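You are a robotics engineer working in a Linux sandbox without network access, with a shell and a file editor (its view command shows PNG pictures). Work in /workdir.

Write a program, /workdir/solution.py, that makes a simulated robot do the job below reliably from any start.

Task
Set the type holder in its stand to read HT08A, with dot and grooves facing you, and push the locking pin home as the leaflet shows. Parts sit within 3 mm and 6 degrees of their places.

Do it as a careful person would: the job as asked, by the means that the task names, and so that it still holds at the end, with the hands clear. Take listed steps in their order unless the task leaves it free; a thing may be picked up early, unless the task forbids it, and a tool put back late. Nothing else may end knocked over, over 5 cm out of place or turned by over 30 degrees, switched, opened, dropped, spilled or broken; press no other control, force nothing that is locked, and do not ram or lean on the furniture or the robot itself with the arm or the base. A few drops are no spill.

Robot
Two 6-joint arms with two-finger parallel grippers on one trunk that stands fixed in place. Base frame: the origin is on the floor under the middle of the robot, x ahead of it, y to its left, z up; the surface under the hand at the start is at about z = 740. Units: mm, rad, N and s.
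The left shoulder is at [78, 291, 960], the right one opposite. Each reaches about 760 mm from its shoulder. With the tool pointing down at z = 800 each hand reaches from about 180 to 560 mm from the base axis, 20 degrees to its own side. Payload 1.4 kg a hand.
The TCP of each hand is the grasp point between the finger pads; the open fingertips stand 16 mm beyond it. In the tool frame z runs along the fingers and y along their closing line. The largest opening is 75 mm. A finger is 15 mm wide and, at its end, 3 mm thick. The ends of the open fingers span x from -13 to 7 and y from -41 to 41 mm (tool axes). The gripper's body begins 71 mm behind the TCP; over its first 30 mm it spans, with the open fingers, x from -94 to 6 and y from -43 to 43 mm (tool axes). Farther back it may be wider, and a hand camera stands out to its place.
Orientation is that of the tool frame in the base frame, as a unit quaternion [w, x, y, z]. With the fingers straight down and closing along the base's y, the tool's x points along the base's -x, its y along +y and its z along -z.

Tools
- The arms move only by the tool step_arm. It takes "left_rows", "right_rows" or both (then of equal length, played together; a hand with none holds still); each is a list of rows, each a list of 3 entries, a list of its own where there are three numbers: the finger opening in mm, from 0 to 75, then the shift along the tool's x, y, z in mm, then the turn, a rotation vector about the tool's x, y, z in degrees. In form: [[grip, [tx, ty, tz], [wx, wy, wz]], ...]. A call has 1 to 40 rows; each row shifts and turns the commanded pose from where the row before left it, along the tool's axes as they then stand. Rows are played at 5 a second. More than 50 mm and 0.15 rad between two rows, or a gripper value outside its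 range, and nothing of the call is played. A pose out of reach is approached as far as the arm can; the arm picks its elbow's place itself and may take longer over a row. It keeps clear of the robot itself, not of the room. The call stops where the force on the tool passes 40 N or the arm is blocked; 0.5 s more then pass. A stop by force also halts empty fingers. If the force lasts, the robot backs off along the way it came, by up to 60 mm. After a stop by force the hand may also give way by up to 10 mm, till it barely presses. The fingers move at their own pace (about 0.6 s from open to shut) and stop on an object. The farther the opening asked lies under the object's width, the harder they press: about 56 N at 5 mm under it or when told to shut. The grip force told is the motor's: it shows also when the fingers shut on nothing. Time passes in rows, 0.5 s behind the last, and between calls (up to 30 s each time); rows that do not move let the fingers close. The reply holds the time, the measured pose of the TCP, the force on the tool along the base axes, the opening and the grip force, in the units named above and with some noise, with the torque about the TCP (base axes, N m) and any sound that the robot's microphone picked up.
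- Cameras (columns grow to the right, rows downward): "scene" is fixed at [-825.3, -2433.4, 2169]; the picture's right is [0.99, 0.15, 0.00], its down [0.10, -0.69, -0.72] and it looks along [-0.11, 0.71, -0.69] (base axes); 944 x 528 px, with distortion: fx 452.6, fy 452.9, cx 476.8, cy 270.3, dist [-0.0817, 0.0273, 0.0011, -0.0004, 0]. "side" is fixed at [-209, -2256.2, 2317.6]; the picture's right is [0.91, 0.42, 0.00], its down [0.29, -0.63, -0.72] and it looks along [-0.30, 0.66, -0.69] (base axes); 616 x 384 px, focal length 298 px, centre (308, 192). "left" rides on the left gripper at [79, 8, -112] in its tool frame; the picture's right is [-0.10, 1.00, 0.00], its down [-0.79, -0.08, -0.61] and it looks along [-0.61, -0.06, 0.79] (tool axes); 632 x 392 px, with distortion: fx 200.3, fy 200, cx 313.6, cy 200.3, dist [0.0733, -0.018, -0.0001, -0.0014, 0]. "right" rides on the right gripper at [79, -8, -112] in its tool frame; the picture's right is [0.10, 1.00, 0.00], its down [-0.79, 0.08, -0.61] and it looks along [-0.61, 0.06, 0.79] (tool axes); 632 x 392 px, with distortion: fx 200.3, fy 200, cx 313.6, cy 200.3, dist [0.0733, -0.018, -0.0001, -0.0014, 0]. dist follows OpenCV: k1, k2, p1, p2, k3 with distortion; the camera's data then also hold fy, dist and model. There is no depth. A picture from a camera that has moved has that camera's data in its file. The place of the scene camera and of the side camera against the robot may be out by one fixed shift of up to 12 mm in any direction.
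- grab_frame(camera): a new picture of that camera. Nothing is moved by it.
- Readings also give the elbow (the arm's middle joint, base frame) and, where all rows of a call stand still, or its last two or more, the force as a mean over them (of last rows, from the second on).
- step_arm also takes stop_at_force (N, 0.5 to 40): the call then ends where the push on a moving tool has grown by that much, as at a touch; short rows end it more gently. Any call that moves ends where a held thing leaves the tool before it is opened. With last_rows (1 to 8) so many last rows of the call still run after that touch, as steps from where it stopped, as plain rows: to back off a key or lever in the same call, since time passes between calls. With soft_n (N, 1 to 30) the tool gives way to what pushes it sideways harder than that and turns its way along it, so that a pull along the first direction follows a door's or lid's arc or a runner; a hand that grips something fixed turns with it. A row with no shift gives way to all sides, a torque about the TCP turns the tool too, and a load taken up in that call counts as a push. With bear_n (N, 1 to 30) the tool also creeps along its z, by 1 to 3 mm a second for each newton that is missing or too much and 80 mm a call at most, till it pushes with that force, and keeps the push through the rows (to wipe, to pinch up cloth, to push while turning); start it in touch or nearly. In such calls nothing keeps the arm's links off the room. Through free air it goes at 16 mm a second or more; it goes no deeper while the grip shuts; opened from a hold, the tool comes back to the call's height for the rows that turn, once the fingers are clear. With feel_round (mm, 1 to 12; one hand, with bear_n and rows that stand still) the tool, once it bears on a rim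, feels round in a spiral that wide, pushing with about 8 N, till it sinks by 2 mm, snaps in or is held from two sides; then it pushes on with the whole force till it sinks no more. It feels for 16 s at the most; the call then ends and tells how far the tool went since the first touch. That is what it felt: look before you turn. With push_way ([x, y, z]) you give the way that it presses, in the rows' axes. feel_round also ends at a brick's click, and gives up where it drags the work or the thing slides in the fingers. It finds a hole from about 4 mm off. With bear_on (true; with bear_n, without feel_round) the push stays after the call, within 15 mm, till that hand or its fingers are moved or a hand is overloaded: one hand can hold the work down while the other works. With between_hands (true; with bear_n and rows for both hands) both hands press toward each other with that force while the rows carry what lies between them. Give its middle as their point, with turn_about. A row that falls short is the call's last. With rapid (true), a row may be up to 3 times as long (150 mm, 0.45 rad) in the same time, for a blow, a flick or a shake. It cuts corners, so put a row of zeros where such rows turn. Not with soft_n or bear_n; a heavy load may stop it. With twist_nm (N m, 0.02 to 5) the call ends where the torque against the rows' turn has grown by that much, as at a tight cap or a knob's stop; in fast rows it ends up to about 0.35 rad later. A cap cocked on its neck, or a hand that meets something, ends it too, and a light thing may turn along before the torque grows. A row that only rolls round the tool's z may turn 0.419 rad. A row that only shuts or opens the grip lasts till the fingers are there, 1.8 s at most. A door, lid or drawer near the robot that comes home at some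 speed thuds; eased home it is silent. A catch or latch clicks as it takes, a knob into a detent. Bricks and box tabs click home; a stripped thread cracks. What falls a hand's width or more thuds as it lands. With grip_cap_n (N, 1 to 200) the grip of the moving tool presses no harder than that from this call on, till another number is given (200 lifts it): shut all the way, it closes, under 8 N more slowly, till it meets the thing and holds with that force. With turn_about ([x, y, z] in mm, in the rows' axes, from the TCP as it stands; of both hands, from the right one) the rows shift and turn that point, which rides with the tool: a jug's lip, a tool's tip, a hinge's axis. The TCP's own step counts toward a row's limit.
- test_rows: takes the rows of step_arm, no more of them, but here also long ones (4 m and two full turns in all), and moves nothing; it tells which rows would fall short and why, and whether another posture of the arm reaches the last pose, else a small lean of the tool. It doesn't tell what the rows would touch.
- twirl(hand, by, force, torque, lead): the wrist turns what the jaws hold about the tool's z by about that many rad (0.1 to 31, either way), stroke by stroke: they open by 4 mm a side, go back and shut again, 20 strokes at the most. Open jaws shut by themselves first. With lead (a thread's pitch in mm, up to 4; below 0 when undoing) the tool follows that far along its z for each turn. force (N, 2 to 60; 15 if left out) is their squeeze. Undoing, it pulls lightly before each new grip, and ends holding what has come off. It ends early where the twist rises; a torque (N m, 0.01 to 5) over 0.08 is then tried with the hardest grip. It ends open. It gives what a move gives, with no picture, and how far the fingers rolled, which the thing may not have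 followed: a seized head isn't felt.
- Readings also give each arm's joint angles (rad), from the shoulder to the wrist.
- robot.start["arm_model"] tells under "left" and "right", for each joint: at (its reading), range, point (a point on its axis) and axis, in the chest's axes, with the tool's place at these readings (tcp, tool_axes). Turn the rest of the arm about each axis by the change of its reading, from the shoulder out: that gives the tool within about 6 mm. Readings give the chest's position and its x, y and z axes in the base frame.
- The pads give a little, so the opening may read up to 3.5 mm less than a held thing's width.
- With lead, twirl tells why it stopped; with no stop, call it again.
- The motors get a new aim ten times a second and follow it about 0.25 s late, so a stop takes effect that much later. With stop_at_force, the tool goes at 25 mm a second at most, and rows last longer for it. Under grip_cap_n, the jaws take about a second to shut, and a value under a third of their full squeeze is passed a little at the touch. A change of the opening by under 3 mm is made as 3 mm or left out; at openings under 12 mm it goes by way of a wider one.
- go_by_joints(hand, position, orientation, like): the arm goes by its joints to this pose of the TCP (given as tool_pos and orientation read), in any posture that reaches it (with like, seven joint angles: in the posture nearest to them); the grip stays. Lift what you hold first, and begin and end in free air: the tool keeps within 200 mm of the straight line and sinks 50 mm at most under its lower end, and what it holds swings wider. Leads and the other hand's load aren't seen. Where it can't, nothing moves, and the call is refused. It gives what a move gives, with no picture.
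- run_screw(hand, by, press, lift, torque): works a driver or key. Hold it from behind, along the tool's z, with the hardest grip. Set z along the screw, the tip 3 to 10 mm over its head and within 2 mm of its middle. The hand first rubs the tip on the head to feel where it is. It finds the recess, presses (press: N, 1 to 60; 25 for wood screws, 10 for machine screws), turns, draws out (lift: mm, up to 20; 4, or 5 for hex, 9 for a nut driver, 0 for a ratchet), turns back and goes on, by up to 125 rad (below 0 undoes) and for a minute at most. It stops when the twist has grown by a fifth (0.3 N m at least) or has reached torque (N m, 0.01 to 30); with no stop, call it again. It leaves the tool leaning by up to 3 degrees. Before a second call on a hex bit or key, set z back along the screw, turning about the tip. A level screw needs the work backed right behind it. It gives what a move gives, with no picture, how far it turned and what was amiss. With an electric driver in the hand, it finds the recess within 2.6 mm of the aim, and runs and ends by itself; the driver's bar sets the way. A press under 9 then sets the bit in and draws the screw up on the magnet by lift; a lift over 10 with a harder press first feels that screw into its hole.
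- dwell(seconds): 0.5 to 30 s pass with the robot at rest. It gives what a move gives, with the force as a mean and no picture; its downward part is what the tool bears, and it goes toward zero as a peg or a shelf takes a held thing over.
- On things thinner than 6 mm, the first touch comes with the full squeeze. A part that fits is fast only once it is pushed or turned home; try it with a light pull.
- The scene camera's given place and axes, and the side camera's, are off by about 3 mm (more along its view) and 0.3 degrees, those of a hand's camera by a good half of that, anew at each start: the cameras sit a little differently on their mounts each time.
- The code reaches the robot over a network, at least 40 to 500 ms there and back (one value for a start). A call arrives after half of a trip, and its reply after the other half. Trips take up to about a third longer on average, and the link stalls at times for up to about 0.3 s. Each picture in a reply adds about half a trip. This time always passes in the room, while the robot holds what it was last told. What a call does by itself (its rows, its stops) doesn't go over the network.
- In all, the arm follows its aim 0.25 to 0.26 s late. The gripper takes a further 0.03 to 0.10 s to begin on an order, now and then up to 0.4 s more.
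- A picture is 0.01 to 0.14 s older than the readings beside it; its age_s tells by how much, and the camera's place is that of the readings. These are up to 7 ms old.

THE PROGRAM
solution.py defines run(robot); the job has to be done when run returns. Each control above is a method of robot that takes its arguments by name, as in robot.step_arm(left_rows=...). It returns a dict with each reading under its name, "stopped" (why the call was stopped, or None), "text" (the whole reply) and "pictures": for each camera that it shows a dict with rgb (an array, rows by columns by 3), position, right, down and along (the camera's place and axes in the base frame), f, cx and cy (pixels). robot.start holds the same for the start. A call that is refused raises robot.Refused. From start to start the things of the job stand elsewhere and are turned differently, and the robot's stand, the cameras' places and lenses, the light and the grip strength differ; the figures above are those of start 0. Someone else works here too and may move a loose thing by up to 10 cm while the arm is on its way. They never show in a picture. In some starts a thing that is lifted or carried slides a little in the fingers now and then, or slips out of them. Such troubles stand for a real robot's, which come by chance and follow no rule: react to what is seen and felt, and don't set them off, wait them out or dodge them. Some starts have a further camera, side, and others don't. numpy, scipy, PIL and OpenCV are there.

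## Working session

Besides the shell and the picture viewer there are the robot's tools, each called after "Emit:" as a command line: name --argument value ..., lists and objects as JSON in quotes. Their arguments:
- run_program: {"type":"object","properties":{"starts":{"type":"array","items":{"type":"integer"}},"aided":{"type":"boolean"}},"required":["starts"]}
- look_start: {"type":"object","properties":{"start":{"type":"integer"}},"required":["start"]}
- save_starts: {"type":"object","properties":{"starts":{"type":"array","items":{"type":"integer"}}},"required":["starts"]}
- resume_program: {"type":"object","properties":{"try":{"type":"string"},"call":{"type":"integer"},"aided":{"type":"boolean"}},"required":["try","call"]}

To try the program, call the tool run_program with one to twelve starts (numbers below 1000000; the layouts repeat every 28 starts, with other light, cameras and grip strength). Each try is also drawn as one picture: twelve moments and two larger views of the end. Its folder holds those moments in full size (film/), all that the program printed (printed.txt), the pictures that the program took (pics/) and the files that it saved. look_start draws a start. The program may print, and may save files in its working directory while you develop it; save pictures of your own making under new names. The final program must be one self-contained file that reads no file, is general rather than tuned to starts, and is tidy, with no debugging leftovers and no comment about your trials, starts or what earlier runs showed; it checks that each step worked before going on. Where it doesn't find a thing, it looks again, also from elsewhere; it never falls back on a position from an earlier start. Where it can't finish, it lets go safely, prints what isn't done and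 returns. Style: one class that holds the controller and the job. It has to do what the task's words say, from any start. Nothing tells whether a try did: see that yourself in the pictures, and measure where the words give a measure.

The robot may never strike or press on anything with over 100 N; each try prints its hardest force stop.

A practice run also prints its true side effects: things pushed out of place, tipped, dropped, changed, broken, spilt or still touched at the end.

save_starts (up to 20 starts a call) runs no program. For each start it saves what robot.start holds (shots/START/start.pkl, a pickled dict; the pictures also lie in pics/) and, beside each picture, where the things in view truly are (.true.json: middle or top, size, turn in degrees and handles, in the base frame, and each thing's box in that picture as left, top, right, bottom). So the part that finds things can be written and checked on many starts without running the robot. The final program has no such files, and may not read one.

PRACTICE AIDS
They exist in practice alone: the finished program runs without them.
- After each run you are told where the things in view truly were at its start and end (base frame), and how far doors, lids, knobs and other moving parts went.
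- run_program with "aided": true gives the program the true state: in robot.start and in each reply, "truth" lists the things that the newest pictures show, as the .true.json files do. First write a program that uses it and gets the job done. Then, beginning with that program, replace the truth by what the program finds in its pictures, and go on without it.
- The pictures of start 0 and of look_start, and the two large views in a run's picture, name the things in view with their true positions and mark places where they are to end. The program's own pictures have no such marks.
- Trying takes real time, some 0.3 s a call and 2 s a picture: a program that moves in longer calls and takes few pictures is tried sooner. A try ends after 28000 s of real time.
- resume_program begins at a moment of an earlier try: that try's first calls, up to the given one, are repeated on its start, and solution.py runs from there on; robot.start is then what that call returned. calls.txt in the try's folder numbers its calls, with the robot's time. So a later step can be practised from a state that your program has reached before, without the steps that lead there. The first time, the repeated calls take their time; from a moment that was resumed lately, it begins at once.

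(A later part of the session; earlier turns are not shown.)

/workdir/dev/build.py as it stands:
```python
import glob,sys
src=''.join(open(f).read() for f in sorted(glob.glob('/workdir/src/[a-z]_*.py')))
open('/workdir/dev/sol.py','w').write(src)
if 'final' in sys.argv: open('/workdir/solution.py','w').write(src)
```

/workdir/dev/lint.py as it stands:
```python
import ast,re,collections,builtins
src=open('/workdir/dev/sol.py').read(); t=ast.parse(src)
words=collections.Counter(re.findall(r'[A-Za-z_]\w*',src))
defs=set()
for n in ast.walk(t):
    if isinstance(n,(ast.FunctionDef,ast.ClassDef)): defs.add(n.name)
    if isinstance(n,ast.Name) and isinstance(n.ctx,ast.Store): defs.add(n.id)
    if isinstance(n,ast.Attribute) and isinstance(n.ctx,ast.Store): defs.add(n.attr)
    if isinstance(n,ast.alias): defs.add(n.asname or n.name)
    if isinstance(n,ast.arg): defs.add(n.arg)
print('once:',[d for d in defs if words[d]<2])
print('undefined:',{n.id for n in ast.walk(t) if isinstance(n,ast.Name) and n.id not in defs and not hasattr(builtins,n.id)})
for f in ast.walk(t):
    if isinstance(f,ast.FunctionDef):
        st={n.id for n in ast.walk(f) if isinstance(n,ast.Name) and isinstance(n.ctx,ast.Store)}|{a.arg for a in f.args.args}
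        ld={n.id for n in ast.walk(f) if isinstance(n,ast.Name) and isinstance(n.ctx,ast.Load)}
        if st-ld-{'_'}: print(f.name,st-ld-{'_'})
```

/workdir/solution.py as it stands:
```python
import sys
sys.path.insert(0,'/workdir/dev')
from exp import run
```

```bash
cd /workdir && cp dev/final_v3.py solution.py && sed -n 1,400p src/m_ctrl.py
```

```text
# ---------------------------------------------------------------- the robot and its job

ORDER = ("holder", *WORD, "pin")
PROBES = (rz(137.5 * np.arange(16))[:, :2, 0] * np.arange(16)[:, None] ** 0.5 - (1, 0)).reshape(4, 4, 2)  # down, aside
ROUND_SHAFT = np.array([(-20.0, 0, 0), (-60, 0, -15), (-60, 0, 18)])  # where the pin's shaft may be if it has slipped
SWINGS = np.array([rz(way) @ rx(-4) @ rz(-way) for way in (0, *range(0, 361, 30), 0)] + [np.eye(4)])
STIFFNESS = np.array([300, 380, 340, 23, 27, 20.0])  # N m / rad
FRICTION = np.radians([0.06, 0.28, 0.14, 0.38, 0.40, 0.42])
BACKLASH = np.radians(0.1)
NUDGES = np.radians(0.7) * hadamard(8)[:, 1:7]  # small moves that leave each joint's play on a known side
CRUISE = 825.0  # the lowest point of a hand and its load in travel
RIM = 100.0  # parts are kept this far from the table's front rim where that can be done
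PARKED = {"left": (leaning(290, 335, 950), leaning(350, 335, 1080, 0, 30)),  # aside, and well out of the way
          "right": (leaning(310, -370, 950), leaning(350, -370, 1080, 0, 30))}
OUTLOOKS = leaning(0, 0, 0, *lattice(range(-180, 180, 20), range(-45, 31, 15), (-25, 0, 25)).T)
SPOKES = rz(np.arange(0, 360, 15))[:, :3, 0]
SIGHTS = unit([(0, 0, 1), (0, -0.4, 1), (0.7, -0.2, 1), (-0.7, -0.2, 1)])  # in a camera's frame
SURVEY = {"left": [(260, 260, 900, -10, 0, -30), (360, 295, 900, -80, -5, -15), (520, 290, 890, -100, -15, 10),
                   (540, 180, 900, -120, -5, 30), (350, 100, 910, -130, -30, 20), (490, 40, 890, -130, 10, 5),
                   (230, 70, 930, 0, 15, 20), (510, 30, 900, 70, -25, -25), (470, 320, 890, 80, 20, 10),
                   (280, 220, 900, 110, -25, 15), (270, 260, 950, 80, 5, -35)],
          "right": [(350, -200, 900, -90, -30, 15), (230, -10, 950, -20, 20, 25), (440, -220, 890, -80, 25, -5),
                    (420, 60, 900, -40, -25, 10), (280, -90, 900, 100, -25, -5), (520, 30, 900, 120, -20, -25),
                    (430, -210, 890, 100, 35, 5), (540, -130, 920, 130, 0, -30), (240, -210, 960, 90, 30, -5)]}


class Trouble(Exception):
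    """A step that did not work."""


def other_hand(hand):
    return HANDS[hand == "left"]


class TypeSetter:
    """Drives both arms and does the job."""

    def __init__(self, robot):
        self.robot = robot
        self.reply = robot.start
        self.things, self.fixed, self.parts, self.last_seen = [], [], {}, {}
        self.misses, self.failures, self.shifted, self.taken, self.rested, self.surveys = [], [], [], [], [], []
        self.stand = self.area = self.room = self.table = None
        self.arms = {hand: arm_geometry(robot.start["arm_model"][hand]) for hand in HANDS}
        for hand, arm in self.arms.items():
            picture = robot.start["pictures"][hand]
            tool = robot.start["arm_model"][hand]
            arm.aim = axes_frame(tool["tool_axes"], np.array(tool["tcp"]) + SHOULDER_Z * EZ)
            arm.mount = inv(arm.aim) @ camera_pose(picture)
            arm.lens = lens_of(picture)
            arm.q = arm.goal = solve_joints(arm, arm.aim)[0]
            arm.errors, arm.lag, arm.slack, arm.trim = USUAL_ERRORS, np.zeros(6), np.zeros(6), np.zeros(6)
            arm.grip, arm.hue, arm.held, arm.masks, arm.stops, arm.astray = 75.0, None, None, {}, 0, False

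    # ------------------------------------------------------------ readings

    def note(self, reply):
        self.reply = reply
        for hand, arm in self.arms.items():
            q = solve_joints(arm, read_pose(reply, hand))[0]
            arm.q, arm.lag = q, np.clip(arm.lag + (q - arm.q) / BACKLASH, -1, 1)
            if arm.held:
                arm.held.pose = self.tool(hand) @ arm.held.grip
        return reply

    def frames(self, hand):
        """Where the links and the tool truly are."""
        arm = self.arms[hand]
        error = joint_error(arm, gravity_load(link_frames(arm, arm.q)), arm.lag)
        return base_error(arm) @ link_frames(arm, arm.q + error)

    def tool(self, hand):
        return self.frames(hand)[6]

    def motor_angles(self, hand, pose):
        """The joint readings at which the tool truly has this pose."""
        arm = self.arms[hand]
        q = solve_joints(arm, inv(base_error(arm)) @ pose)[0]
        return q - joint_error(arm, gravity_load(link_frames(arm, q)), arm.lag)

    def opening(self, hand):
        return self.reply[hand + "_width"]

    def holding(self, thing):
        return next((hand for hand in HANDS if self.arms[hand].held is thing), None)

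    def clear_pixels(self, hand, view):
        """Where the robot itself is not in a camera's picture."""
        arm, other, width = self.arms[hand], other_hand(hand), round(self.opening(hand))
        if width not in arm.masks:
            arm.masks[width] = own_hand_mask(arm.lens, true_mount(arm), width)
        return 1 - (arm.masks[width] | other_arm_mask(view, self.frames(other), self.opening(other)))

    def look(self, hand):
        arm = self.arms[hand]
        picture = self.robot.grab_frame(camera=hand)["pictures"][hand]
        q = solve_joints(arm, camera_pose(picture) @ inv(arm.mount))[0]
        view = Record(hand=hand, rgb=picture["rgb"], lens=arm.lens, q=q, lag=arm.lag, scatter=np.zeros(6),
                      load=gravity_load(link_frames(arm, q)), voxels=None, tinted=None)
        place_view(arm, view)
        view.clear = self.clear_pixels(hand, view)
        add_colours(view)
        add_edges(view)
        if arm.hue is not None:
            mark_table(view, arm.hue)
        view.reckoned = view.pose
        if self.table:
            align(view, self.table)
        return view

    # ------------------------------------------------------------ room to move

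    def others(self, *apart):
        """The known things but these and those in the hands."""
        return [thing for thing in self.things if not self.holding(thing) and thing not in apart]

    def distance(self, P, apart=()):
        """How far points are from the table, the trunk and all that stands on the table."""
        d = P[..., 2] - TALLEST if self.room is None else room_distance(self.room, P)
        near = P[..., 0] < 230
        d[near] = np.minimum(d[near], box_distance(P[near], TRUNK))
        low = P[..., 2] < TALLEST + 50
        P, gap = P[low], d[low]
        for thing in self.others(*apart):
            near = np.sum((P - thing.pose[:3, 3]) ** 2, axis=1) < (thing.shape.radius + 30) ** 2
            gap[near] = np.minimum(gap[near], box_distance(apply(inv(thing.pose), P[near]), thing.shape.boxes))
        d[low] = gap
        return d

    def body(self, hand, poses, opening, load):
        """Points of the hand, its load and the forearm at each tool pose, and the room to allow round each."""
        points, room = hand_points(round(self.opening(hand) if opening is None else opening))
        if load is not None:
            points, room = np.vstack([points, load]), np.r_[room, np.zeros(len(load))]
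        beads, radii = arm_beads(link_frames(self.arms[hand], solve_joints(self.arms[hand], poses)[0]))
        return np.concatenate([apply(poses, points), beads[:, 5:]], axis=1), np.r_[room, radii[5:]]

    def clearance(self, hand, poses, opening=None, load=None, apart=()):
        """The room that an arm has at each tool pose; load holds points that ride in the tool."""
        bodies = (self.body(hand, some, opening, load) for some in np.array_split(poses, len(poses) // 200 + 1))
        arm = self.arms[hand]
        read = tool_pose(arm, solve_joints(arm, inv(base_error(arm)) @ poses)[0] - arm.errors[:6])
        guard = np.min(box_distance(apply(read, GUARD_BALLS[:, :3]), TRUNK[:1]) - GUARD_BALLS[:, 3], axis=1)
        return np.minimum(np.concatenate([np.min(self.distance(P, apart) - room, axis=1) for P, room in bodies]), guard)

    def arm_gap(self, hand, poses, parked=False):
        """The room between the arms with one of them at each tool pose, and the other as it is or parked."""
        other = other_hand(hand)
        P, room = self.body(hand, np.asarray(poses), None, self.load(hand))
        some = (np.arange(len(room)) % 5 == 0) | (room > 10)
        P, frames = P[:, some], self.frames(other)
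        if parked:
            frames = link_frames(self.arms[other], solve_joints(self.arms[other], PARKED[other][0])[0])
        centres, sizes = arm_beads(frames)
        gap = np.minimum(box_distance(apply(inv(frames[6]), P), HAND_OUTLINE),
                         np.min(norm(P[:, :, None] - centres) - sizes, axis=2) - 20)
        held = self.arms[other].held
        if held:
            gap = np.minimum(gap, box_distance(apply(inv(frames[6] @ held.grip), P), held.shape.boxes))
        return np.min(gap - room[some], axis=1) - 10

    def freedom(self, hand, poses):
        return np.minimum(self.clearance(hand, poses, load=self.load(hand)), self.arm_gap(hand, poses))

    def load(self, hand):
        held = self.arms[hand].held
        return None if held is None else apply(held.grip, held.shape.skin)

    def joint_line(self, hand, A, B, stride=32.0):
        """Tool poses from A to B with all joints moving evenly."""
        arm = self.arms[hand]
        a, b = solve_joints(arm, np.array([A, B]))[0]
        poses = tool_pose(arm, np.linspace(a, b, 21))
        pace = max(norm(np.diff(poses[:, :3, 3], axis=0)).max() / stride,
                   angle_between(poses[1:], poses[:-1]).max() / (stride * 0.19))
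        return list(tool_pose(arm, np.linspace(a, b, int(20 * pace) + 2)[1:]))

    def route(self, hand, goal, margin):
        """Stops on a way to the goal that keeps a margin free (less near its ends), or None."""
        start = self.tool(hand)
        ends = np.array([start, goal])
        least = np.minimum(self.freedom(hand, ends) - 1.5, margin)
        tried = {}

        def free(A, B):
            key = A.tobytes() + B.tobytes()
            if key not in tried:
                poses = np.array(self.joint_line(hand, A, B, 14.0))
                gone = norm(poses[:, None, :3, 3] - ends[:, :3, 3])
                need = np.minimum((least + 0.15 * gone).min(axis=1), margin)
                tried[key] = np.all(self.freedom(hand, poses) >= need)
            return tried[key]

        def above(M):
            inward = unit((self.arms[hand].links[0] - M[:3, 3]) * [1, 1, 0])
            poses = [moved(M, up * EZ + back * inward) for up in (35, 70, 110, 160) for back in (0, 45, -45)]
            return [M] + [pose for pose in poses if solve_joints(self.arms[hand], pose)[1] > 0.05]

        side = 1 if hand == "left" else -1
        hubs = [[]] + [[leaning(x, side * y, 960, -20 * side, 15)] for x, y in ((380, 220), (330, 330), (400, 80))]
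        ways = [[start, A, *hub, B, goal] for hub in hubs for A in above(start) for B in above(goal)]
        ways.sort(key=lambda way: norm(np.diff(np.array(way)[:, :3, 3], axis=0)).sum() + 200 * len(way))
        for way in ways:
            if free(*way[:2]) and free(*way[-2:]) and all(free(A, B) for A, B in zip(way[1:-2], way[2:-1])):
                return way
        return None

    # ------------------------------------------------------------ motion

    def rows(self, hand, aims):
        """The rows that take the arm's aim through these poses, and where they leave it."""
        arm, rows = self.arms[hand], []
        end = arm.aim
        for aim in aims:
            count = int(max(norm(aim[:3, 3] - end[:3, 3]) / 45, angle_between(aim, end) / 8)) + 1
            for pose in between(end, aim, count):
                step = inv(end) @ pose
                move, turn = step[:3, 3].round(1), np.degrees(rotation_vector(step)).round(1)
                rows.append([float(arm.grip), move.tolist(), turn.tolist()])
                end = end @ frame(rotation(np.radians(turn)), move)
        return rows, end

    def play(self, hand, aims):
        rows, self.arms[hand].aim = self.rows(hand, aims)
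        for first in range(0, len(rows), 40):
            self.check_arrival(hand, self.robot.step_arm(**{hand + "_rows": rows[first:first + 40]}))

    def check_arrival(self, hand, reply):
        """Takes note of a move's end. If it fell short, the robot's aim is known only roughly from then on."""
        arm, stopped = self.arms[hand], self.note(reply)["stopped"]
        if stopped or "out of reach" in reply["text"]:
            arm.astray = True
            arm.aim = tool_pose(arm, arm.q if stopped else arm.q + arm.slack + self.give(hand, arm.q))
            arm.slack, arm.trim, arm.stops = arm.slack * (not stopped), np.zeros(6), arm.stops + bool(stopped)
            raise Trouble(f"the {hand} arm stopped short: {stopped or 'out of reach'}")

    def renew_aim(self, hand):
        """In free air: makes the robot's aim the one kept here again, if they may have come apart."""
        arm, joints = self.arms[hand], self.reply[hand + "_joint angles"]
        place, turn = arm.aim[:3, 3].tolist(), np.roll(Rotation.from_matrix(arm.aim[:3, :3]).as_quat(), 1).tolist()
        if arm.astray:
            with suppress(self.robot.Refused):
                reply = self.robot.go_by_joints(hand=hand, position=place, orientation=turn, like=joints)
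                self.check_arrival(hand, reply)
                arm.astray = False

    def give(self, hand, q, force=np.zeros(3), at=np.zeros(3)):
        """How far the joints give under the load and a force that a point of the tool is to exert."""
        arm = self.arms[hand]
        frames, weight = link_frames(arm, q), arm.held.shape.weight if arm.held else 0.0
        return (force @ jacobian(frames, apply(frames[6], at))[:3]
                + weight * jacobian(frames, apply(frames[6], 15 * EZ))[2]) / 1000 / STIFFNESS

    def follow(self, hand, poses, force=np.zeros(3), at=np.zeros(3), hold=2):
        """Moves through poses, with leads for friction, the load and a force (one, or one per pose) at a tool point."""
        arm, aims = self.arms[hand], []
        for pose, push in zip(poses, np.broadcast_to(force, (len(poses), 3))):
            goal, margin = solve_joints(arm, pose)
            if margin < -0.3:
                raise Trouble(f"a place is out of the {hand} arm's reach")
            arm.slack, arm.goal = np.clip(arm.slack + 2 * (goal - arm.goal), -FRICTION, FRICTION), goal
            q = self.motor_angles(hand, pose)
            led = q + arm.slack + arm.trim + self.give(hand, q, push, at)
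            aims.append(tool_pose(arm, np.clip(led, np.minimum(arm.ends[:, 0], q), np.maximum(arm.ends[:, 1], q))))
        self.play(hand, aims + aims[-1:] * hold)

    def straight(self, hand, pose, stride=12.0, **options):
        start = self.tool(hand)
        count = int(max(norm(pose[:3, 3] - start[:3, 3]), angle_between(start, pose) / 0.3) / stride) + 1
        self.follow(hand, between(start, pose, count), **options)

    def settle(self, hand, pose, within=0.9, at=np.zeros(3)):
        """Corrects the aim until a point of the tool is this near to where the pose has it, or the hand presses."""
        arm = self.arms[hand]
        for _ in range(5):
            tool = self.tool(hand)
            there = norm(apply(tool, at) - apply(pose, at)) < within and angle_between(tool, pose) < 0.6 * within
            if there or norm(np.array(self.reply[hand + "_ft_force"])) > 23:
                break
            short = self.motor_angles(hand, pose) - arm.q
            arm.slack = np.clip(arm.slack + 1.5 * short, -FRICTION, FRICTION)
            arm.trim = np.clip(arm.trim + 0.5 * short, -0.03, 0.03)
            self.follow(hand, [pose], hold=1)

    def touch_down(self, hand, tool, way, depths, short):
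        """Goes to one depth after another under a pose till the hand stays short or presses; gives whether it did."""
        for depth in depths:
            self.straight(hand, moved(tool, -depth * way), 2)
            height, press = way @ (self.tool(hand) - tool)[:3, 3], way @ self.reply[hand + "_ft_force"]
            if height > short - depth or press > 15:
                return True
        return False

    def relax(self, hand):
        """Stops pushing on what the hand touches."""
        self.follow(hand, [self.tool(hand)])

    def travel(self, hand, goal, margin=15):
        """Goes by a free way, if there is one."""
        way = self.route(hand, goal, margin) if self.arm_gap(hand, [goal])[0] > 0 else None
        if not way:
            return False
        poses = [pose for A, B in zip(way, way[1:]) if A is way[0] or not np.allclose(A, B)
                 for pose in self.joint_line(hand, A, B)]
        if self.arm_gap(hand, poses).min() < 50:
            aims = [tool_pose(self.arms[hand], self.motor_angles(hand, pose)) for pose in poses]
            if "would meet" in self.robot.test_rows(**{hand + "_rows": self.rows(hand, aims)[0][:40]})["text"]:
                return False
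        self.renew_aim(hand)
        self.follow(hand, poses, hold=3)
        self.renew_aim(hand)
        return True

    def give_way(self, hand, poses):
        """Takes the other arm away if it is near these poses."""
        if self.arm_gap(hand, poses).min() < 30:
            self.park(other_hand(hand), self.arm_gap(hand, poses, True).min() < 20)

    def move(self, hand, goal, further=()):
        self.give_way(hand, [goal, *further])
        for far in (False, True, None):
            if self.travel(hand, goal):
                return
            if far is not None:
                self.park(other_hand(hand), far)
        raise Trouble(f"no free way for the {hand} arm")

    def park(self, hand, far=False):
        place = PARKED[hand][int(far)]
        away = norm(self.tool(hand)[:3, 3] - place[:3, 3]) > 30
        if away and not self.travel(hand, place) and not self.travel(hand, place, 10):
            raise Trouble(f"no free way back for the {hand} arm")

    def raised(self, hand, tool, way=EZ):
        """The tool's pose drawn up to the height of travel, or as near to it as the arm reaches."""
        lowest = self.body(hand, tool[None], None, self.load(hand))[0][..., 2].min()
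        poses = moved(tool, np.outer(np.linspace(0, max(CRUISE - lowest, 10) / way[2], 12), way))
        return poses[np.flatnonzero(np.r_[solve_joints(self.arms[hand], poses[1:])[1] < 0.03, True])[0]]

    def draw_in(self, hand):
        """Takes a load away from the table's front rim, low over the table, as far as there is room."""
        arm, tool = self.arms[hand], shift(z=10) @ self.tool(hand)
        steps = np.arange(0, self.room.front + RIM - apply(arm.held.pose, arm.held.shape.centre)[0], 11)
        if len(steps) < 3:
            return
        paths = [moved(tool, np.outer(steps, (1, aside, 0))) for aside in (0, -0.4, 0.4, -0.8, 0.8)]
        room = np.array([self.freedom(hand, poses) for poses in paths])
        free = (room > np.clip(room[0, 0] - 0.5, 3, 7)) & (solve_joints(arm, np.array(paths))[1] > 0.12)
        counts = np.cumprod(free, axis=1).sum(axis=1)
        if counts.max() > 2:
            self.follow(hand, [tool, *paths[counts.argmax()][:counts.max()]], hold=0)

    def rise(self, hand):
        """Goes up clear. A load is also drawn forward: from under the trunk, and if it can be, off the table's rim."""
        def path(way):
            twist = twist_between(tool, self.raised(hand, tool, unit(way)))
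            return np.array([twisted(tool, twist * share) for share in np.linspace(0.2, 1, 9) ** 2])

        tool = self.tool(hand)
        if not self.arms[hand].held:
            return self.follow(hand, path(way_up(tool)))
        x, _, z = apply(tool, self.load(hand)).T
        least = np.clip(np.max((TRUNK[0, 1, 0] + 8 - x) / np.maximum(TRUNK[0, 0, 2] - z, 20)), 0, 1)
        most = np.clip((self.room.front + RIM - x.min()) / (CRUISE - TABLE), least, 1)
        paths = [path(EZ + slope * EX) for slope in np.linspace(most, least, 4)]
        room = np.array([np.minimum(self.freedom(hand, poses), 10) for poses in paths])
        heights = np.array(paths)[:, -1, 2, 3]
        self.follow(hand, paths[np.argmax(np.all(room > room[-1] - 1, axis=1) & (heights > heights[-1] - 10))])

    def set_grip(self, hand, opening):
        self.arms[hand].grip = opening
        self.play(hand, [self.arms[hand].aim])
```

```bash
cd /workdir && awk 'length>120' src/*.py; python3 dev/build.py && python3 dev/lint.py; python3 dev/build.py final && cp solution.py dev/final_v4.py && cp -r src /tmp/src_v4 && wc -l solution.py && diff solution.py dev/final_v3.py; sed -n 30,100p src/g_hold.py
```

```text
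once: ['UNSEEN', 'run']
undefined: {'trouble', 'mishap'}
2601 solution.py
1334,1335c1334
<     size is its width between fingers that close along x, y or z; sink is how far they go beyond a grasp to be sure
<     of its depth."""
---
>     sink is how far the fingers go beyond a grasp to be sure of its depth."""
1356c1355
< equip(HOLDER, (2 * SHANK_RADIUS, *2 * HEAD_HALF[1:]), 4.6, (0, 0, -21), 1.0,
---
> equip(HOLDER, 2 * HEAD_HALF, 4.6, (0, 0, -21), 1.0,
1358,1360c1357,1358
<        (HOLDER.boxes[0], rx((-90, 90)), (-36, -28, -20, 20, 28, 36), (-6, 0, 6), ALL_ROUND),
<        (HOLDER.boxes[1], rz((-90, 90)), (-2, 2), (-8, 0, 6), ALL_ROUND)],
<       [(rx(0), 0.5), (ry(90), 1), (ry(-90), 1), (rx(90), 3), (rx(-90), 3)])
---
>        (HOLDER.boxes[0], rx((-90, 90)), (-36, -28, -20, 20, 28, 36), (-6, 0, 6), ALL_ROUND)],
>       [(rx(0), 0.5), (ry(90), 1), (ry(-90), 1)])
1369d1366
< HOLDER.costs += 6.0 * (span(HOLDER, HOLDER.grasps) == 2 * SHANK_RADIUS)
    enough = touching.sum(axis=1) > 1.15 * min(np.min(box[1] - box[0]), 14)
    tools, touching = tools[enough], touching[enough]
    share = touching / touching.sum(axis=1, keepdims=True)
    middle = share @ PAD_POINTS
    patch = np.sum(share * norm(PAD_POINTS - middle[:, None]), axis=1)
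    lever = norm((apply(inv(tools), [centre])[:, 0] - middle)[:, ::2])
    return tools, (10 + 0.15 * weight * lever) / patch + 0.1 * np.abs(middle[:, 0] + 2)


def equip(shape, size, weight, centre, sink, holds, rests):
    """Adds to a shape its grasps and its poses of rest on a table, with their costs.

    size is its width between fingers that close along x, y or z; sink is how far they go beyond a grasp to be sure
    of its depth."""
    shape.size, shape.weight, shape.centre, shape.sink = np.array(size), weight, np.array(centre, float), sink
    shape.reach = norm(shape.skin - centre).max()
    shape.grasps, shape.costs = map(np.concatenate, zip(*[grasps_on(*hold, weight, centre) for hold in holds]))
    shape.rests = [(shift(z=-apply(turn, shape.skin)[:, 2].min()) @ turn @ shift(*-shape.centre * [1, 1, 0]), cost)
                   for turn, cost in rests]


def span(shape, grasps):
    """The width of a part between the fingers."""
    by_shaft = (shape is PIN) & (grasps[..., 0, 3] + PAD * grasps[..., 0, 2] < -8)
    closing = np.abs(grasps[..., :3, 1])
    by_edges = (shape is TYPE) & (closing.max(axis=-1) < np.cos(np.radians(JAMMING)))
    return np.select([by_shaft, by_edges], [5.0, CORNERWISE], shape.size[closing.argmax(axis=-1)])


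equip(TYPE, 2 * TYPE_HALF, 0.6, (0, 0, 0), 1.0,
      [(TYPE.boxes[0], rz((0, 90, 180, 270)), (-3, 0, 3), (-18, -10, 0, 6, 11, 15, 18), ALL_ROUND),
       (TYPE.boxes[0], rx((-90, 90)), (-2, 2), (-2, 2), ALL_ROUND),
       (TYPE.boxes[0], CORNER_TURNS, (0, 3), (6, 13), (165, 180, 195))],
      [(rx(0), 0), (rx(90), 2), (rx(-90), 2), (ry(90), 2), (ry(-90), 2)])
equip(HOLDER, (2 * SHANK_RADIUS, *2 * HEAD_HALF[1:]), 4.6, (0, 0, -21), 1.0,
      [(HOLDER.boxes[0], rz((0, 180)), (-30, -15, 0, 15, 30), (-5, 0, 4), ALL_ROUND),
       (HOLDER.boxes[0], rx((-90, 90)), (-36, -28, -20, 20, 28, 36), (-6, 0, 6), ALL_ROUND),
       (HOLDER.boxes[1], rz((-90, 90)), (-2, 2), (-8, 0, 6), ALL_ROUND)],
      [(rx(0), 0.5), (ry(90), 1), (ry(-90), 1), (rx(90), 3), (rx(-90), 3)])
equip(PIN, (18, 14, 14), 0.4, (-12, 0, 0), 3.5,
      [(PIN.boxes[1], PIN_ROLLS, (-3, 0, 3), (0, 2, 4), FROM_ABOVE),
       (PIN.boxes[1] + [(0, 0, 0), (0, 0, 3)], rz((-90, 90)), (-3, 0, 3), (5, 6.5), FROM_ABOVE),
       (np.array([(-90, -2.5, -2.5), (-4, 2.5, 2.5)]), PIN_ROLLS, range(-30, 31, 15), (3.5, 5), FROM_ABOVE)],
      [(ry(-2.9), 0)])
TYPE.slides = slides(range(-20, 21, 2), range(-20, 31, 2))
HOLDER.slides = slides(range(-48, 49, 3), range(-30, 34, 3))
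PIN.slides = slides([0], (-3, 0, 3))
HOLDER.costs += 6.0 * (span(HOLDER, HOLDER.grasps) == 2 * SHANK_RADIUS)
TYPE.costs += 3.0 * (span(TYPE, TYPE.grasps) > ENDWISE) + 9.0 * (span(TYPE, TYPE.grasps) == CORNERWISE)
PIN.costs += 6.0 * (span(PIN, PIN.grasps) != 14)
PIN.costs += norm(PIN.grasps[:, 0, :3] + [np.cos(0.45), 0, np.sin(0.45)])


# A seat is one way to set a part. hole: its mouth (z outward); foot: the end of the part that enters; low: the foot's
# point that leads; depth, least (mm): how far it goes in, and how far it has to be led; lean (degrees), bias and
# hover (mm): how it comes; press, keep, slide and push (N): the forces to land, to stay down, to rub and to finish.


def holder_seats(stand):
    return [Record(hole=stand @ shift(z=SEAT), foot=shift(z=-HOLDER_HEIGHT), low=SHANK_RADIUS * way, depth=39.0,
                   least=39.0, lean=13.0, bias=4.0, hover=25.0, press=3.0, keep=2.0, slide=4.0, push=8.0, cost=0.0,
                   hands=HANDS) for way in (EX, -EY)]


def type_seats(holder, slot):
    return [Record(hole=holder @ shift((slot - 2) * SLOT_PITCH), foot=shift(z=-TYPE_HALF[2]),
                   low=np.array([7.0, back, 0]), depth=SLOT_DEPTH, least=8.0, lean=lean, bias=bias, hover=33.0,
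                   press=2.5, keep=3.0, slide=4.2, push=4.0, cost=0.3 * (back < 0) + 2.0 * (lean < 20), hands=HANDS)
            for lean, bias in ((21.0, 5.8), (14.0, 4.2)) for back in (7, -7)]
```

Emit:
run_program --starts '[128,143,144,147]'

```text
start 128: the program ran to its end; ended at 1550 s after 684 calls; force stops 0; side effects: none; picture: runs/133_start128/film.png
truly, at the start (base frame, mm): type holder middle [584.0, 310.0, 773.0], turned -48.0 degrees; figure eight type middle [606.0, -61.0, 761.0], turned -100.0 degrees; letter a type middle [418.0, -179.0, 761.0], turned 156.0 degrees; letter h type middle [318.0, 209.0, 761.0], turned -14.0 degrees; figure zero type middle [499.0, 138.0, 761.0], turned 0.0 degrees; letter t type middle [283.0, -56.0, 761.0], turned 145.0 degrees; locking pin middle [496.0, -125.0, 745.0], turned 40.0 degrees; letter v type middle [367.0, 169.0, 767.0], turned -90.0 degrees; letter x type middle [367.0, 77.0, 767.0], turned -90.0 degrees; letter m type middle [413.0, 123.0, 767.0], turned -90.0 degrees; type block middle [390.0, 100.0, 748.0], turned -90.0 degrees; pin rest middle [400.0, -95.0, 752.0], turned -90.0 degrees; medium collet middle [365.0, -265.0, 760.0], turned -90.0 degrees; chuck body middle [455.0, -268.0, 779.0], turned -90.0 degrees; holder block middle [550.0, 200.0, 759.0], turned -90.0 degrees; small collet middle [365.0, -330.0, 760.0], turned -90.0 degrees
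truly, at the end (base frame, mm): type holder middle [520.0, 51.0, 784.0], turned -90.0 degrees; figure eight type middle [520.0, 33.0, 818.0], turned -90.0 degrees; letter a type middle [520.0, 17.0, 818.0], turned -90.0 degrees; letter h type middle [520.0, 85.0, 818.0], turned -90.0 degrees; figure zero type middle [520.0, 50.0, 818.0], turned -90.0 degrees; letter t type middle [520.0, 68.0, 818.0], turned -91.0 degrees; locking pin middle [512.0, 40.0, 805.0], turned -90.0 degrees; large collet middle [365.0, -395.0, 760.0], turned -90.0 degrees; small collet middle [365.0, -330.0, 760.0], turned -90.0 degrees; medium collet middle [365.0, -265.0, 760.0], turned -90.0 degrees; knurled nut middle [370.0, -475.0, 752.0], turned -90.0 degrees; chuck body middle [455.0, -268.0, 779.0], turned -90.0 degrees; letter v type middle [367.0, 169.0, 767.0], turned -90.0 degrees; chuck body middle [525.0, -268.0, 779.0], turned -90.0 degrees; chuck block middle [525.0, -268.0, 755.0], turned -90.0 degrees; letter m type middle [413.0, 123.0, 767.0], turned -90.0 degrees
the left arm stopped short: stopped in row 6 (left hand): the held thing left the tool; the commanded pose is now the measured one
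the type T is not in the grip
the right arm stopped short: stopped in row 10 (right hand): the held thing left the tool; the commanded pose is now the measured one
the pin is not in the grip
the right arm stopped short: stopped in row 6 (right hand): the held thing left the tool; the commanded pose is now the measured one
the pin is not in the grip
the right arm stopped short: stopped in row 8 (right hand): the held thing left the tool; the commanded pose is now the measured one
the pin is not in the grip
The holder reads HT08A and is locked.

start 143: the program ran to its end; ended at 886 s after 461 calls; force stops 0; side effects: none; picture: runs/133_start143/film.png
truly, at the start (base frame, mm): type holder middle [529.0, -64.0, 753.0], turned -164.0 degrees; figure eight type middle [425.0, 176.0, 761.0], turned -149.0 degrees; letter a type middle [237.0, 75.0, 761.0], turned -122.0 degrees; letter h type middle [467.0, -162.0, 761.0], turned -128.0 degrees; figure zero type middle [311.0, -3.0, 761.0], turned -44.0 degrees; letter t type middle [411.0, 254.0, 761.0], turned -173.0 degrees; locking pin middle [413.0, -54.0, 745.0], turned 121.0 degrees; letter x type middle [317.0, 77.0, 767.0], turned -90.0 degrees; letter m type middle [363.0, 123.0, 767.0], turned -90.0 degrees; letter v type middle [317.0, 169.0, 767.0], turned -90.0 degrees; type block middle [340.0, 100.0, 748.0], turned -90.0 degrees; pin rest middle [350.0, -95.0, 752.0], turned -90.0 degrees; medium collet middle [315.0, -265.0, 760.0], turned -90.0 degrees; chuck body middle [405.0, -268.0, 779.0], turned -90.0 degrees; holder block middle [500.0, 200.0, 759.0], turned -90.0 degrees; chuck body middle [475.0, -268.0, 779.0], turned -90.0 degrees
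truly, at the end (base frame, mm): type holder middle [470.0, 51.0, 784.0], turned -90.0 degrees; figure eight type middle [470.0, 34.0, 818.0], turned -92.0 degrees; letter a type middle [470.0, 17.0, 818.0], turned -90.0 degrees; letter h type middle [470.0, 85.0, 818.0], turned -91.0 degrees; figure zero type middle [470.0, 50.0, 818.0], turned -90.0 degrees; letter t type middle [470.0, 67.0, 818.0], turned -91.0 degrees; locking pin middle [462.0, 40.0, 805.0], turned -90.0 degrees; large collet middle [315.0, -395.0, 760.0], turned -90.0 degrees; small collet middle [315.0, -330.0, 760.0], turned -90.0 degrees; medium collet middle [315.0, -265.0, 760.0], turned -90.0 degrees; chuck body middle [405.0, -268.0, 779.0], turned -90.0 degrees; knurled nut middle [320.0, -475.0, 752.0], turned -90.0 degrees; letter v type middle [317.0, 169.0, 767.0], turned -90.0 degrees; chuck body middle [475.0, -268.0, 779.0], turned -90.0 degrees; chuck block middle [475.0, -268.0, 755.0], turned -90.0 degrees; letter m type middle [363.0, 123.0, 767.0], turned -90.0 degrees
The holder reads HT08A and is locked.

start 144: the program ran to its end; ended at 921 s after 406 calls; force stops 0; side effects: none; picture: runs/133_start144/film.png
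truly, at the start (base frame, mm): type holder middle [495.0, 139.0, 769.0], turned -1.0 degrees; figure eight type middle [408.0, 163.0, 761.0], turned -159.0 degrees; letter a type middle [367.0, 309.0, 761.0], turned 154.0 degrees; letter h type middle [402.0, 39.0, 761.0], turned 37.0 degrees; figure zero type middle [248.0, -55.0, 761.0], turned 136.0 degrees; letter t type middle [303.0, 220.0, 761.0], turned -42.0 degrees; locking pin middle [483.0, -65.0, 745.0], turned -171.0 degrees; letter v type middle [317.0, 169.0, 767.0], turned -90.0 degrees; pin rest middle [350.0, -95.0, 752.0], turned -90.0 degrees; letter m type middle [363.0, 123.0, 767.0], turned -90.0 degrees; letter x type middle [317.0, 77.0, 767.0], turned -90.0 degrees; type block middle [340.0, 100.0, 748.0], turned -90.0 degrees; medium collet middle [315.0, -265.0, 760.0], turned -90.0 degrees; chuck body middle [405.0, -268.0, 779.0], turned -90.0 degrees; holder block middle [500.0, 201.0, 759.0], turned -91.0 degrees; chuck body middle [475.0, -268.0, 779.0], turned -90.0 degrees
truly, at the end (base frame, mm): type holder middle [470.0, 51.0, 784.0], turned -90.0 degrees; figure eight type middle [470.0, 34.0, 818.0], turned -90.0 degrees; letter a type middle [470.0, 17.0, 818.0], turned -91.0 degrees; letter h type middle [470.0, 85.0, 818.0], turned -90.0 degrees; figure zero type middle [470.0, 51.0, 818.0], turned -91.0 degrees; letter t type middle [470.0, 68.0, 818.0], turned -91.0 degrees; locking pin middle [463.0, 39.0, 805.0], turned -90.0 degrees; large collet middle [315.0, -395.0, 760.0], turned -90.0 degrees; small collet middle [315.0, -330.0, 760.0], turned -90.0 degrees; medium collet middle [315.0, -265.0, 760.0], turned -90.0 degrees; chuck body middle [405.0,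 -268.0, 779.0], turned -90.0 degrees; knurled nut middle [320.0, -475.0, 752.0], turned -90.0 degrees; letter v type middle [317.0, 169.0, 767.0], turned -90.0 degrees; chuck body middle [475.0, -268.0, 779.0], turned -90.0 degrees; chuck block middle [475.0, -268.0, 755.0], turned -90.0 degrees; letter m type middle [363.0, 123.0, 767.0], turned -90.0 degrees
The holder reads HT08A and is locked.

start 147: the program ran to its end; ended at 1128 s after 597 calls; force stops 0; side effects: none; picture: runs/133_start147/film.png
truly, at the start (base frame, mm): type holder middle [494.0, 80.0, 758.0], turned 48.0 degrees; figure eight type middle [521.0, 254.0, 761.0], turned 82.0 degrees; letter a type middle [508.0, 294.0, 761.0], turned -108.0 degrees; letter h type middle [510.0, 181.0, 747.0], turned 88.0 degrees; figure zero type middle [346.0, 123.0, 761.0], turned 161.0 degrees; letter t type middle [366.0, 315.0, 761.0], turned 8.0 degrees; locking pin middle [372.0, 11.0, 745.0], turned -72.0 degrees; letter v type middle [416.0, 270.0, 767.0], turned -91.0 degrees; letter x type middle [415.0, 178.0, 767.0], turned -94.0 degrees; letter m type middle [462.0, 223.0, 767.0], turned -91.0 degrees; type block middle [438.0, 201.0, 748.0], turned -91.0 degrees; pin rest middle [450.0, 5.0, 752.0], turned -90.0 degrees; medium collet middle [415.0, -165.0, 760.0], turned -90.0 degrees; small collet middle [415.0, -230.0, 760.0], turned -90.0 degrees; chuck body middle [505.0, -168.0, 779.0], turned -90.0 degrees; holder block middle [600.0, 300.0, 759.0], turned -90.0 degrees
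truly, at the end (base frame, mm): type holder middle [570.0, 151.0, 784.0], turned -90.0 degrees; figure eight type middle [570.0, 133.0, 818.0], turned -92.0 degrees; letter a type middle [569.0, 117.0, 818.0], turned -90.0 degrees; letter h type middle [570.0, 185.0, 818.0], turned -92.0 degrees; figure zero type middle [570.0, 151.0, 818.0], turned -90.0 degrees; letter t type middle [570.0, 168.0, 818.0], turned -91.0 degrees; locking pin middle [562.0, 139.0, 805.0], turned -90.0 degrees; knurled nut middle [420.0, -375.0, 752.0], turned -90.0 degrees; large collet middle [415.0, -295.0, 760.0], turned -90.0 degrees; small collet middle [415.0, -230.0, 760.0], turned -90.0 degrees; letter x type middle [415.0, 178.0, 767.0], turned -94.0 degrees; letter m type middle [462.0, 224.0, 767.0], turned -91.0 degrees; type block middle [438.0, 201.0, 748.0], turned -91.0 degrees; medium collet middle [415.0, -165.0, 760.0], turned -90.0 degrees; chuck body middle [505.0, -168.0, 779.0], turned -90.0 degrees; chuck body middle [575.0, -168.0, 779.0], turned -90.0 degrees
the right arm stopped short: stopped in row 6 (right hand): the held thing left the tool; the commanded pose is now the measured one
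the pin is not in the grip
The holder reads HT08A and is locked.
```

```bash
cd /workdir && python3 dev/endpics.py runs/133_start*
```

```text
(no output)
```

View /workdir/pics/ends.png

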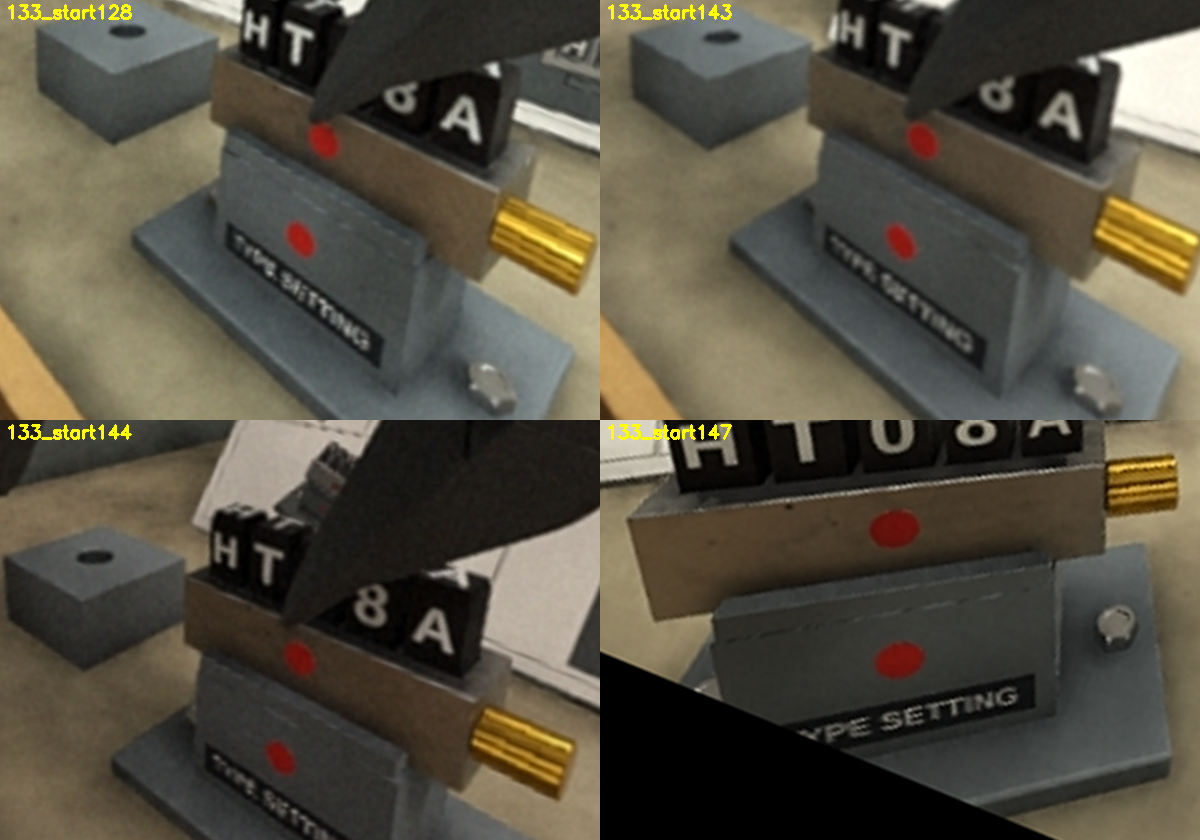

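Emit:
run_program --starts '[131,132,135,136]'

```text
start 131: the program ran to its end; ended at 827 s after 433 calls; force stops 0; side effects: none; picture: runs/134_start131/film.png
truly, at the start (base frame, mm): type holder middle [559.0, 94.0, 773.0], turned 90.0 degrees; figure eight type middle [441.0, 209.0, 761.0], turned 161.0 degrees; letter a type middle [312.0, -107.0, 761.0], turned -40.0 degrees; letter h type middle [502.0, 84.0, 769.0], turned 38.0 degrees; letter t type middle [408.0, 160.0, 761.0], turned 10.0 degrees; locking pin middle [420.0, -84.0, 745.0], turned 81.0 degrees; letter x type middle [317.0, 127.0, 767.0], turned -90.0 degrees; letter m type middle [363.0, 173.0, 767.0], turned -90.0 degrees; letter v type middle [317.0, 219.0, 767.0], turned -90.0 degrees; type block middle [340.0, 150.0, 748.0], turned -90.0 degrees; medium collet middle [315.0, -215.0, 760.0], turned -90.0 degrees; chuck body middle [405.0, -218.0, 779.0], turned -90.0 degrees; small collet middle [315.0, -280.0, 760.0], turned -90.0 degrees; chuck body middle [475.0, -218.0, 779.0], turned -90.0 degrees; pin rest middle [380.0, -15.0, 752.0], turned -88.0 degrees; chuck block middle [475.0, -218.0, 755.0], turned -90.0 degrees
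truly, at the end (base frame, mm): type holder middle [470.0, 101.0, 784.0], turned -90.0 degrees; figure eight type middle [469.0, 83.0, 818.0], turned -91.0 degrees; letter a type middle [470.0, 67.0, 818.0], turned -91.0 degrees; letter h type middle [470.0, 135.0, 818.0], turned -91.0 degrees; figure zero type middle [470.0, 100.0, 818.0], turned -91.0 degrees; letter t type middle [470.0, 118.0, 818.0], turned -90.0 degrees; locking pin middle [463.0, 89.0, 805.0], turned -90.0 degrees; large collet middle [315.0, -345.0, 760.0], turned -90.0 degrees; knurled nut middle [320.0, -425.0, 752.0], turned -90.0 degrees; small collet middle [315.0, -280.0, 760.0], turned -90.0 degrees; letter v type middle [317.0, 219.0, 767.0], turned -90.0 degrees; medium collet middle [315.0, -215.0, 760.0], turned -90.0 degrees; chuck body middle [405.0, -218.0, 779.0], turned -90.0 degrees; letter m type middle [363.0, 173.0, 767.0], turned -90.0 degrees; chuck body middle [475.0, -218.0, 779.0], turned -90.0 degrees; letter x type middle [317.0, 127.0, 767.0], turned -90.0 degrees
The holder reads HT08A and is locked.

start 132: the program ran to its end; ended at 1259 s after 608 calls; force stops 0; side effects: none; picture: runs/134_start132/film.png
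truly, at the start (base frame, mm): type holder middle [402.0, 147.0, 761.0], turned -91.0 degrees; figure eight type middle [400.0, 49.0, 761.0], turned -100.0 degrees; letter a type middle [523.0, 4.0, 761.0], turned -174.0 degrees; letter h type middle [547.0, 182.0, 761.0], turned 1.0 degrees; figure zero type middle [504.0, 67.0, 769.0], turned 16.0 degrees; letter t type middle [474.0, -74.0, 761.0], turned 179.0 degrees; locking pin middle [367.0, -59.0, 745.0], turned -87.0 degrees; letter x type middle [316.0, 127.0, 767.0], turned -90.0 degrees; letter v type middle [316.0, 219.0, 767.0], turned -90.0 degrees; letter m type middle [337.0, 174.0, 763.0], turned -91.0 degrees; type block middle [339.0, 150.0, 748.0], turned -90.0 degrees; pin rest middle [321.0, -53.0, 752.0], turned -115.0 degrees; medium collet middle [315.0, -215.0, 760.0], turned -90.0 degrees; chuck body middle [405.0, -218.0, 779.0], turned -90.0 degrees; small collet middle [315.0, -280.0, 760.0], turned -90.0 degrees; chuck body middle [475.0, -218.0, 779.0], turned -90.0 degrees
truly, at the end (base frame, mm): type holder middle [470.0, 101.0, 784.0], turned -90.0 degrees; figure eight type middle [470.0, 84.0, 818.0], turned -90.0 degrees; letter a type middle [470.0, 67.0, 818.0], turned -90.0 degrees; letter h type middle [470.0, 135.0, 818.0], turned -90.0 degrees; figure zero type middle [470.0, 101.0, 818.0], turned -90.0 degrees; letter t type middle [470.0, 118.0, 818.0], turned -90.0 degrees; locking pin middle [462.0, 90.0, 805.0], turned -90.0 degrees; large collet middle [315.0, -345.0, 760.0], turned -90.0 degrees; knurled nut middle [320.0, -425.0, 752.0], turned -90.0 degrees; letter v type middle [316.0, 219.0, 767.0], turned -90.0 degrees; small collet middle [315.0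, -280.0, 760.0], turned -90.0 degrees; letter m type middle [337.0, 174.0, 763.0], turned -91.0 degrees; medium collet middle [315.0, -215.0, 760.0], turned -90.0 degrees; chuck body middle [405.0, -218.0, 779.0], turned -90.0 degrees; letter x type middle [316.0, 127.0, 767.0], turned -90.0 degrees; type block middle [338.0, 150.0, 748.0], turned -90.0 degrees
the left arm stopped short: stopped in row 11 (left hand): the held thing left the tool; the commanded pose is now the measured one
the type 0 is not in the grip
the right arm stopped short: stopped in row 8 (right hand): the held thing left the tool; the commanded pose is now the measured one
the pin is not in the grip
The holder reads HT08A and is locked.

start 135: the program ran to its end; ended at 874 s after 443 calls; force stops 0; side effects: none; picture: runs/134_start135/film.png
truly, at the start (base frame, mm): type holder middle [598.0, 356.0, 773.0], turned 170.0 degrees; figure eight type middle [463.0, 122.0, 761.0], turned 172.0 degrees; letter a type middle [312.0, 71.0, 761.0], turned 23.0 degrees; letter h type middle [615.0, 90.0, 761.0], turned -10.0 degrees; figure zero type middle [298.0, 179.0, 761.0], turned 77.0 degrees; letter t type middle [414.0, 263.0, 761.0], turned -168.0 degrees; locking pin middle [543.0, -118.0, 745.0], turned 38.0 degrees; letter v type middle [367.0, 219.0, 767.0], turned -90.0 degrees; letter m type middle [413.0, 173.0, 767.0], turned -90.0 degrees; letter x type middle [367.0, 127.0, 767.0], turned -90.0 degrees; type block middle [390.0, 150.0, 748.0], turned -90.0 degrees; medium collet middle [365.0, -215.0, 760.0], turned -90.0 degrees; chuck body middle [455.0, -218.0, 779.0], turned -90.0 degrees; pin rest middle [488.0, -51.0, 752.0], turned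 -92.0 degrees; small collet middle [365.0, -280.0, 760.0], turned -90.0 degrees; holder block middle [550.0, 250.0, 759.0], turned -90.0 degrees
truly, at the end (base frame, mm): type holder middle [520.0, 101.0, 784.0], turned -90.0 degrees; figure eight type middle [520.0, 84.0, 818.0], turned -90.0 degrees; letter a type middle [520.0, 66.0, 818.0], turned -89.0 degrees; letter h type middle [520.0, 134.0, 818.0], turned -90.0 degrees; figure zero type middle [520.0, 101.0, 818.0], turned -91.0 degrees; letter t type middle [520.0, 118.0, 818.0], turned -90.0 degrees; locking pin middle [513.0, 89.0, 805.0], turned -90.0 degrees; large collet middle [365.0, -345.0, 760.0], turned -90.0 degrees; knurled nut middle [370.0, -425.0, 752.0], turned -90.0 degrees; small collet middle [365.0, -280.0, 760.0], turned -90.0 degrees; letter v type middle [367.0, 219.0, 767.0], turned -90.0 degrees; medium collet middle [365.0, -215.0, 760.0], turned -90.0 degrees; letter m type middle [413.0, 173.0, 767.0], turned -90.0 degrees; chuck body middle [455.0, -218.0, 779.0], turned -90.0 degrees; letter x type middle [367.0, 127.0, 767.0], turned -90.0 degrees; type block middle [390.0, 150.0, 748.0], turned -90.0 degrees
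The holder reads HT08A and is locked.

start 136: the program ran to its end; ended at 883 s after 396 calls; force stops 0; side effects: none; picture: runs/134_start136/film.png
truly, at the start (base frame, mm): type holder middle [514.0, -94.0, 773.0], turned 146.0 degrees; figure eight type middle [268.0, -2.0, 761.0], turned -42.0 degrees; letter a type middle [551.0, 8.0, 761.0], turned 168.0 degrees; letter h type middle [346.0, 215.0, 761.0], turned -5.0 degrees; figure zero type middle [264.0, 41.0, 761.0], turned -124.0 degrees; letter t type middle [420.0, 153.0, 761.0], turned -73.0 degrees; locking pin middle [307.0, -90.0, 745.0], turned -177.0 degrees; letter x type middle [317.0, 77.0, 767.0], turned -90.0 degrees; letter m type middle [363.0, 123.0, 767.0], turned -90.0 degrees; letter v type middle [317.0, 169.0, 767.0], turned -90.0 degrees; type block middle [340.0, 100.0, 748.0], turned -90.0 degrees; pin rest middle [383.0, -92.0, 752.0], turned -102.0 degrees; medium collet middle [315.0, -265.0, 760.0], turned -90.0 degrees; chuck body middle [405.0, -268.0, 779.0], turned -90.0 degrees; chuck body middle [475.0, -268.0, 779.0], turned -90.0 degrees; small collet middle [315.0, -330.0, 760.0], turned -90.0 degrees
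truly, at the end (base frame, mm): type holder middle [470.0, 51.0, 784.0], turned -90.0 degrees; figure eight type middle [470.0, 34.0, 818.0], turned -90.0 degrees; letter a type middle [471.0, 16.0, 818.0], turned -90.0 degrees; letter h type middle [470.0, 85.0, 818.0], turned -90.0 degrees; figure zero type middle [470.0, 51.0, 818.0], turned -91.0 degrees; letter t type middle [470.0, 68.0, 818.0], turned -90.0 degrees; locking pin middle [463.0, 40.0, 805.0], turned -90.0 degrees; large collet middle [315.0, -395.0, 760.0], turned -90.0 degrees; small collet middle [315.0, -330.0, 760.0], turned -90.0 degrees; medium collet middle [315.0, -265.0, 760.0], turned -90.0 degrees; chuck body middle [405.0, -268.0, 779.0], turned -90.0 degrees; knurled nut middle [320.0, -475.0, 752.0], turned -90.0 degrees; letter v type middle [317.0, 169.0, 767.0], turned -90.0 degrees; chuck body middle [475.0, -268.0, 779.0], turned -90.0 degrees; chuck block middle [475.0, -268.0, 755.0], turned -90.0 degrees; letter m type middle [363.0, 123.0, 767.0], turned -90.0 degrees
The holder reads HT08A and is locked.
```

```bash
cd /workdir && python3 dev/endpics.py runs/134_start*
```

```text
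(no output)
```

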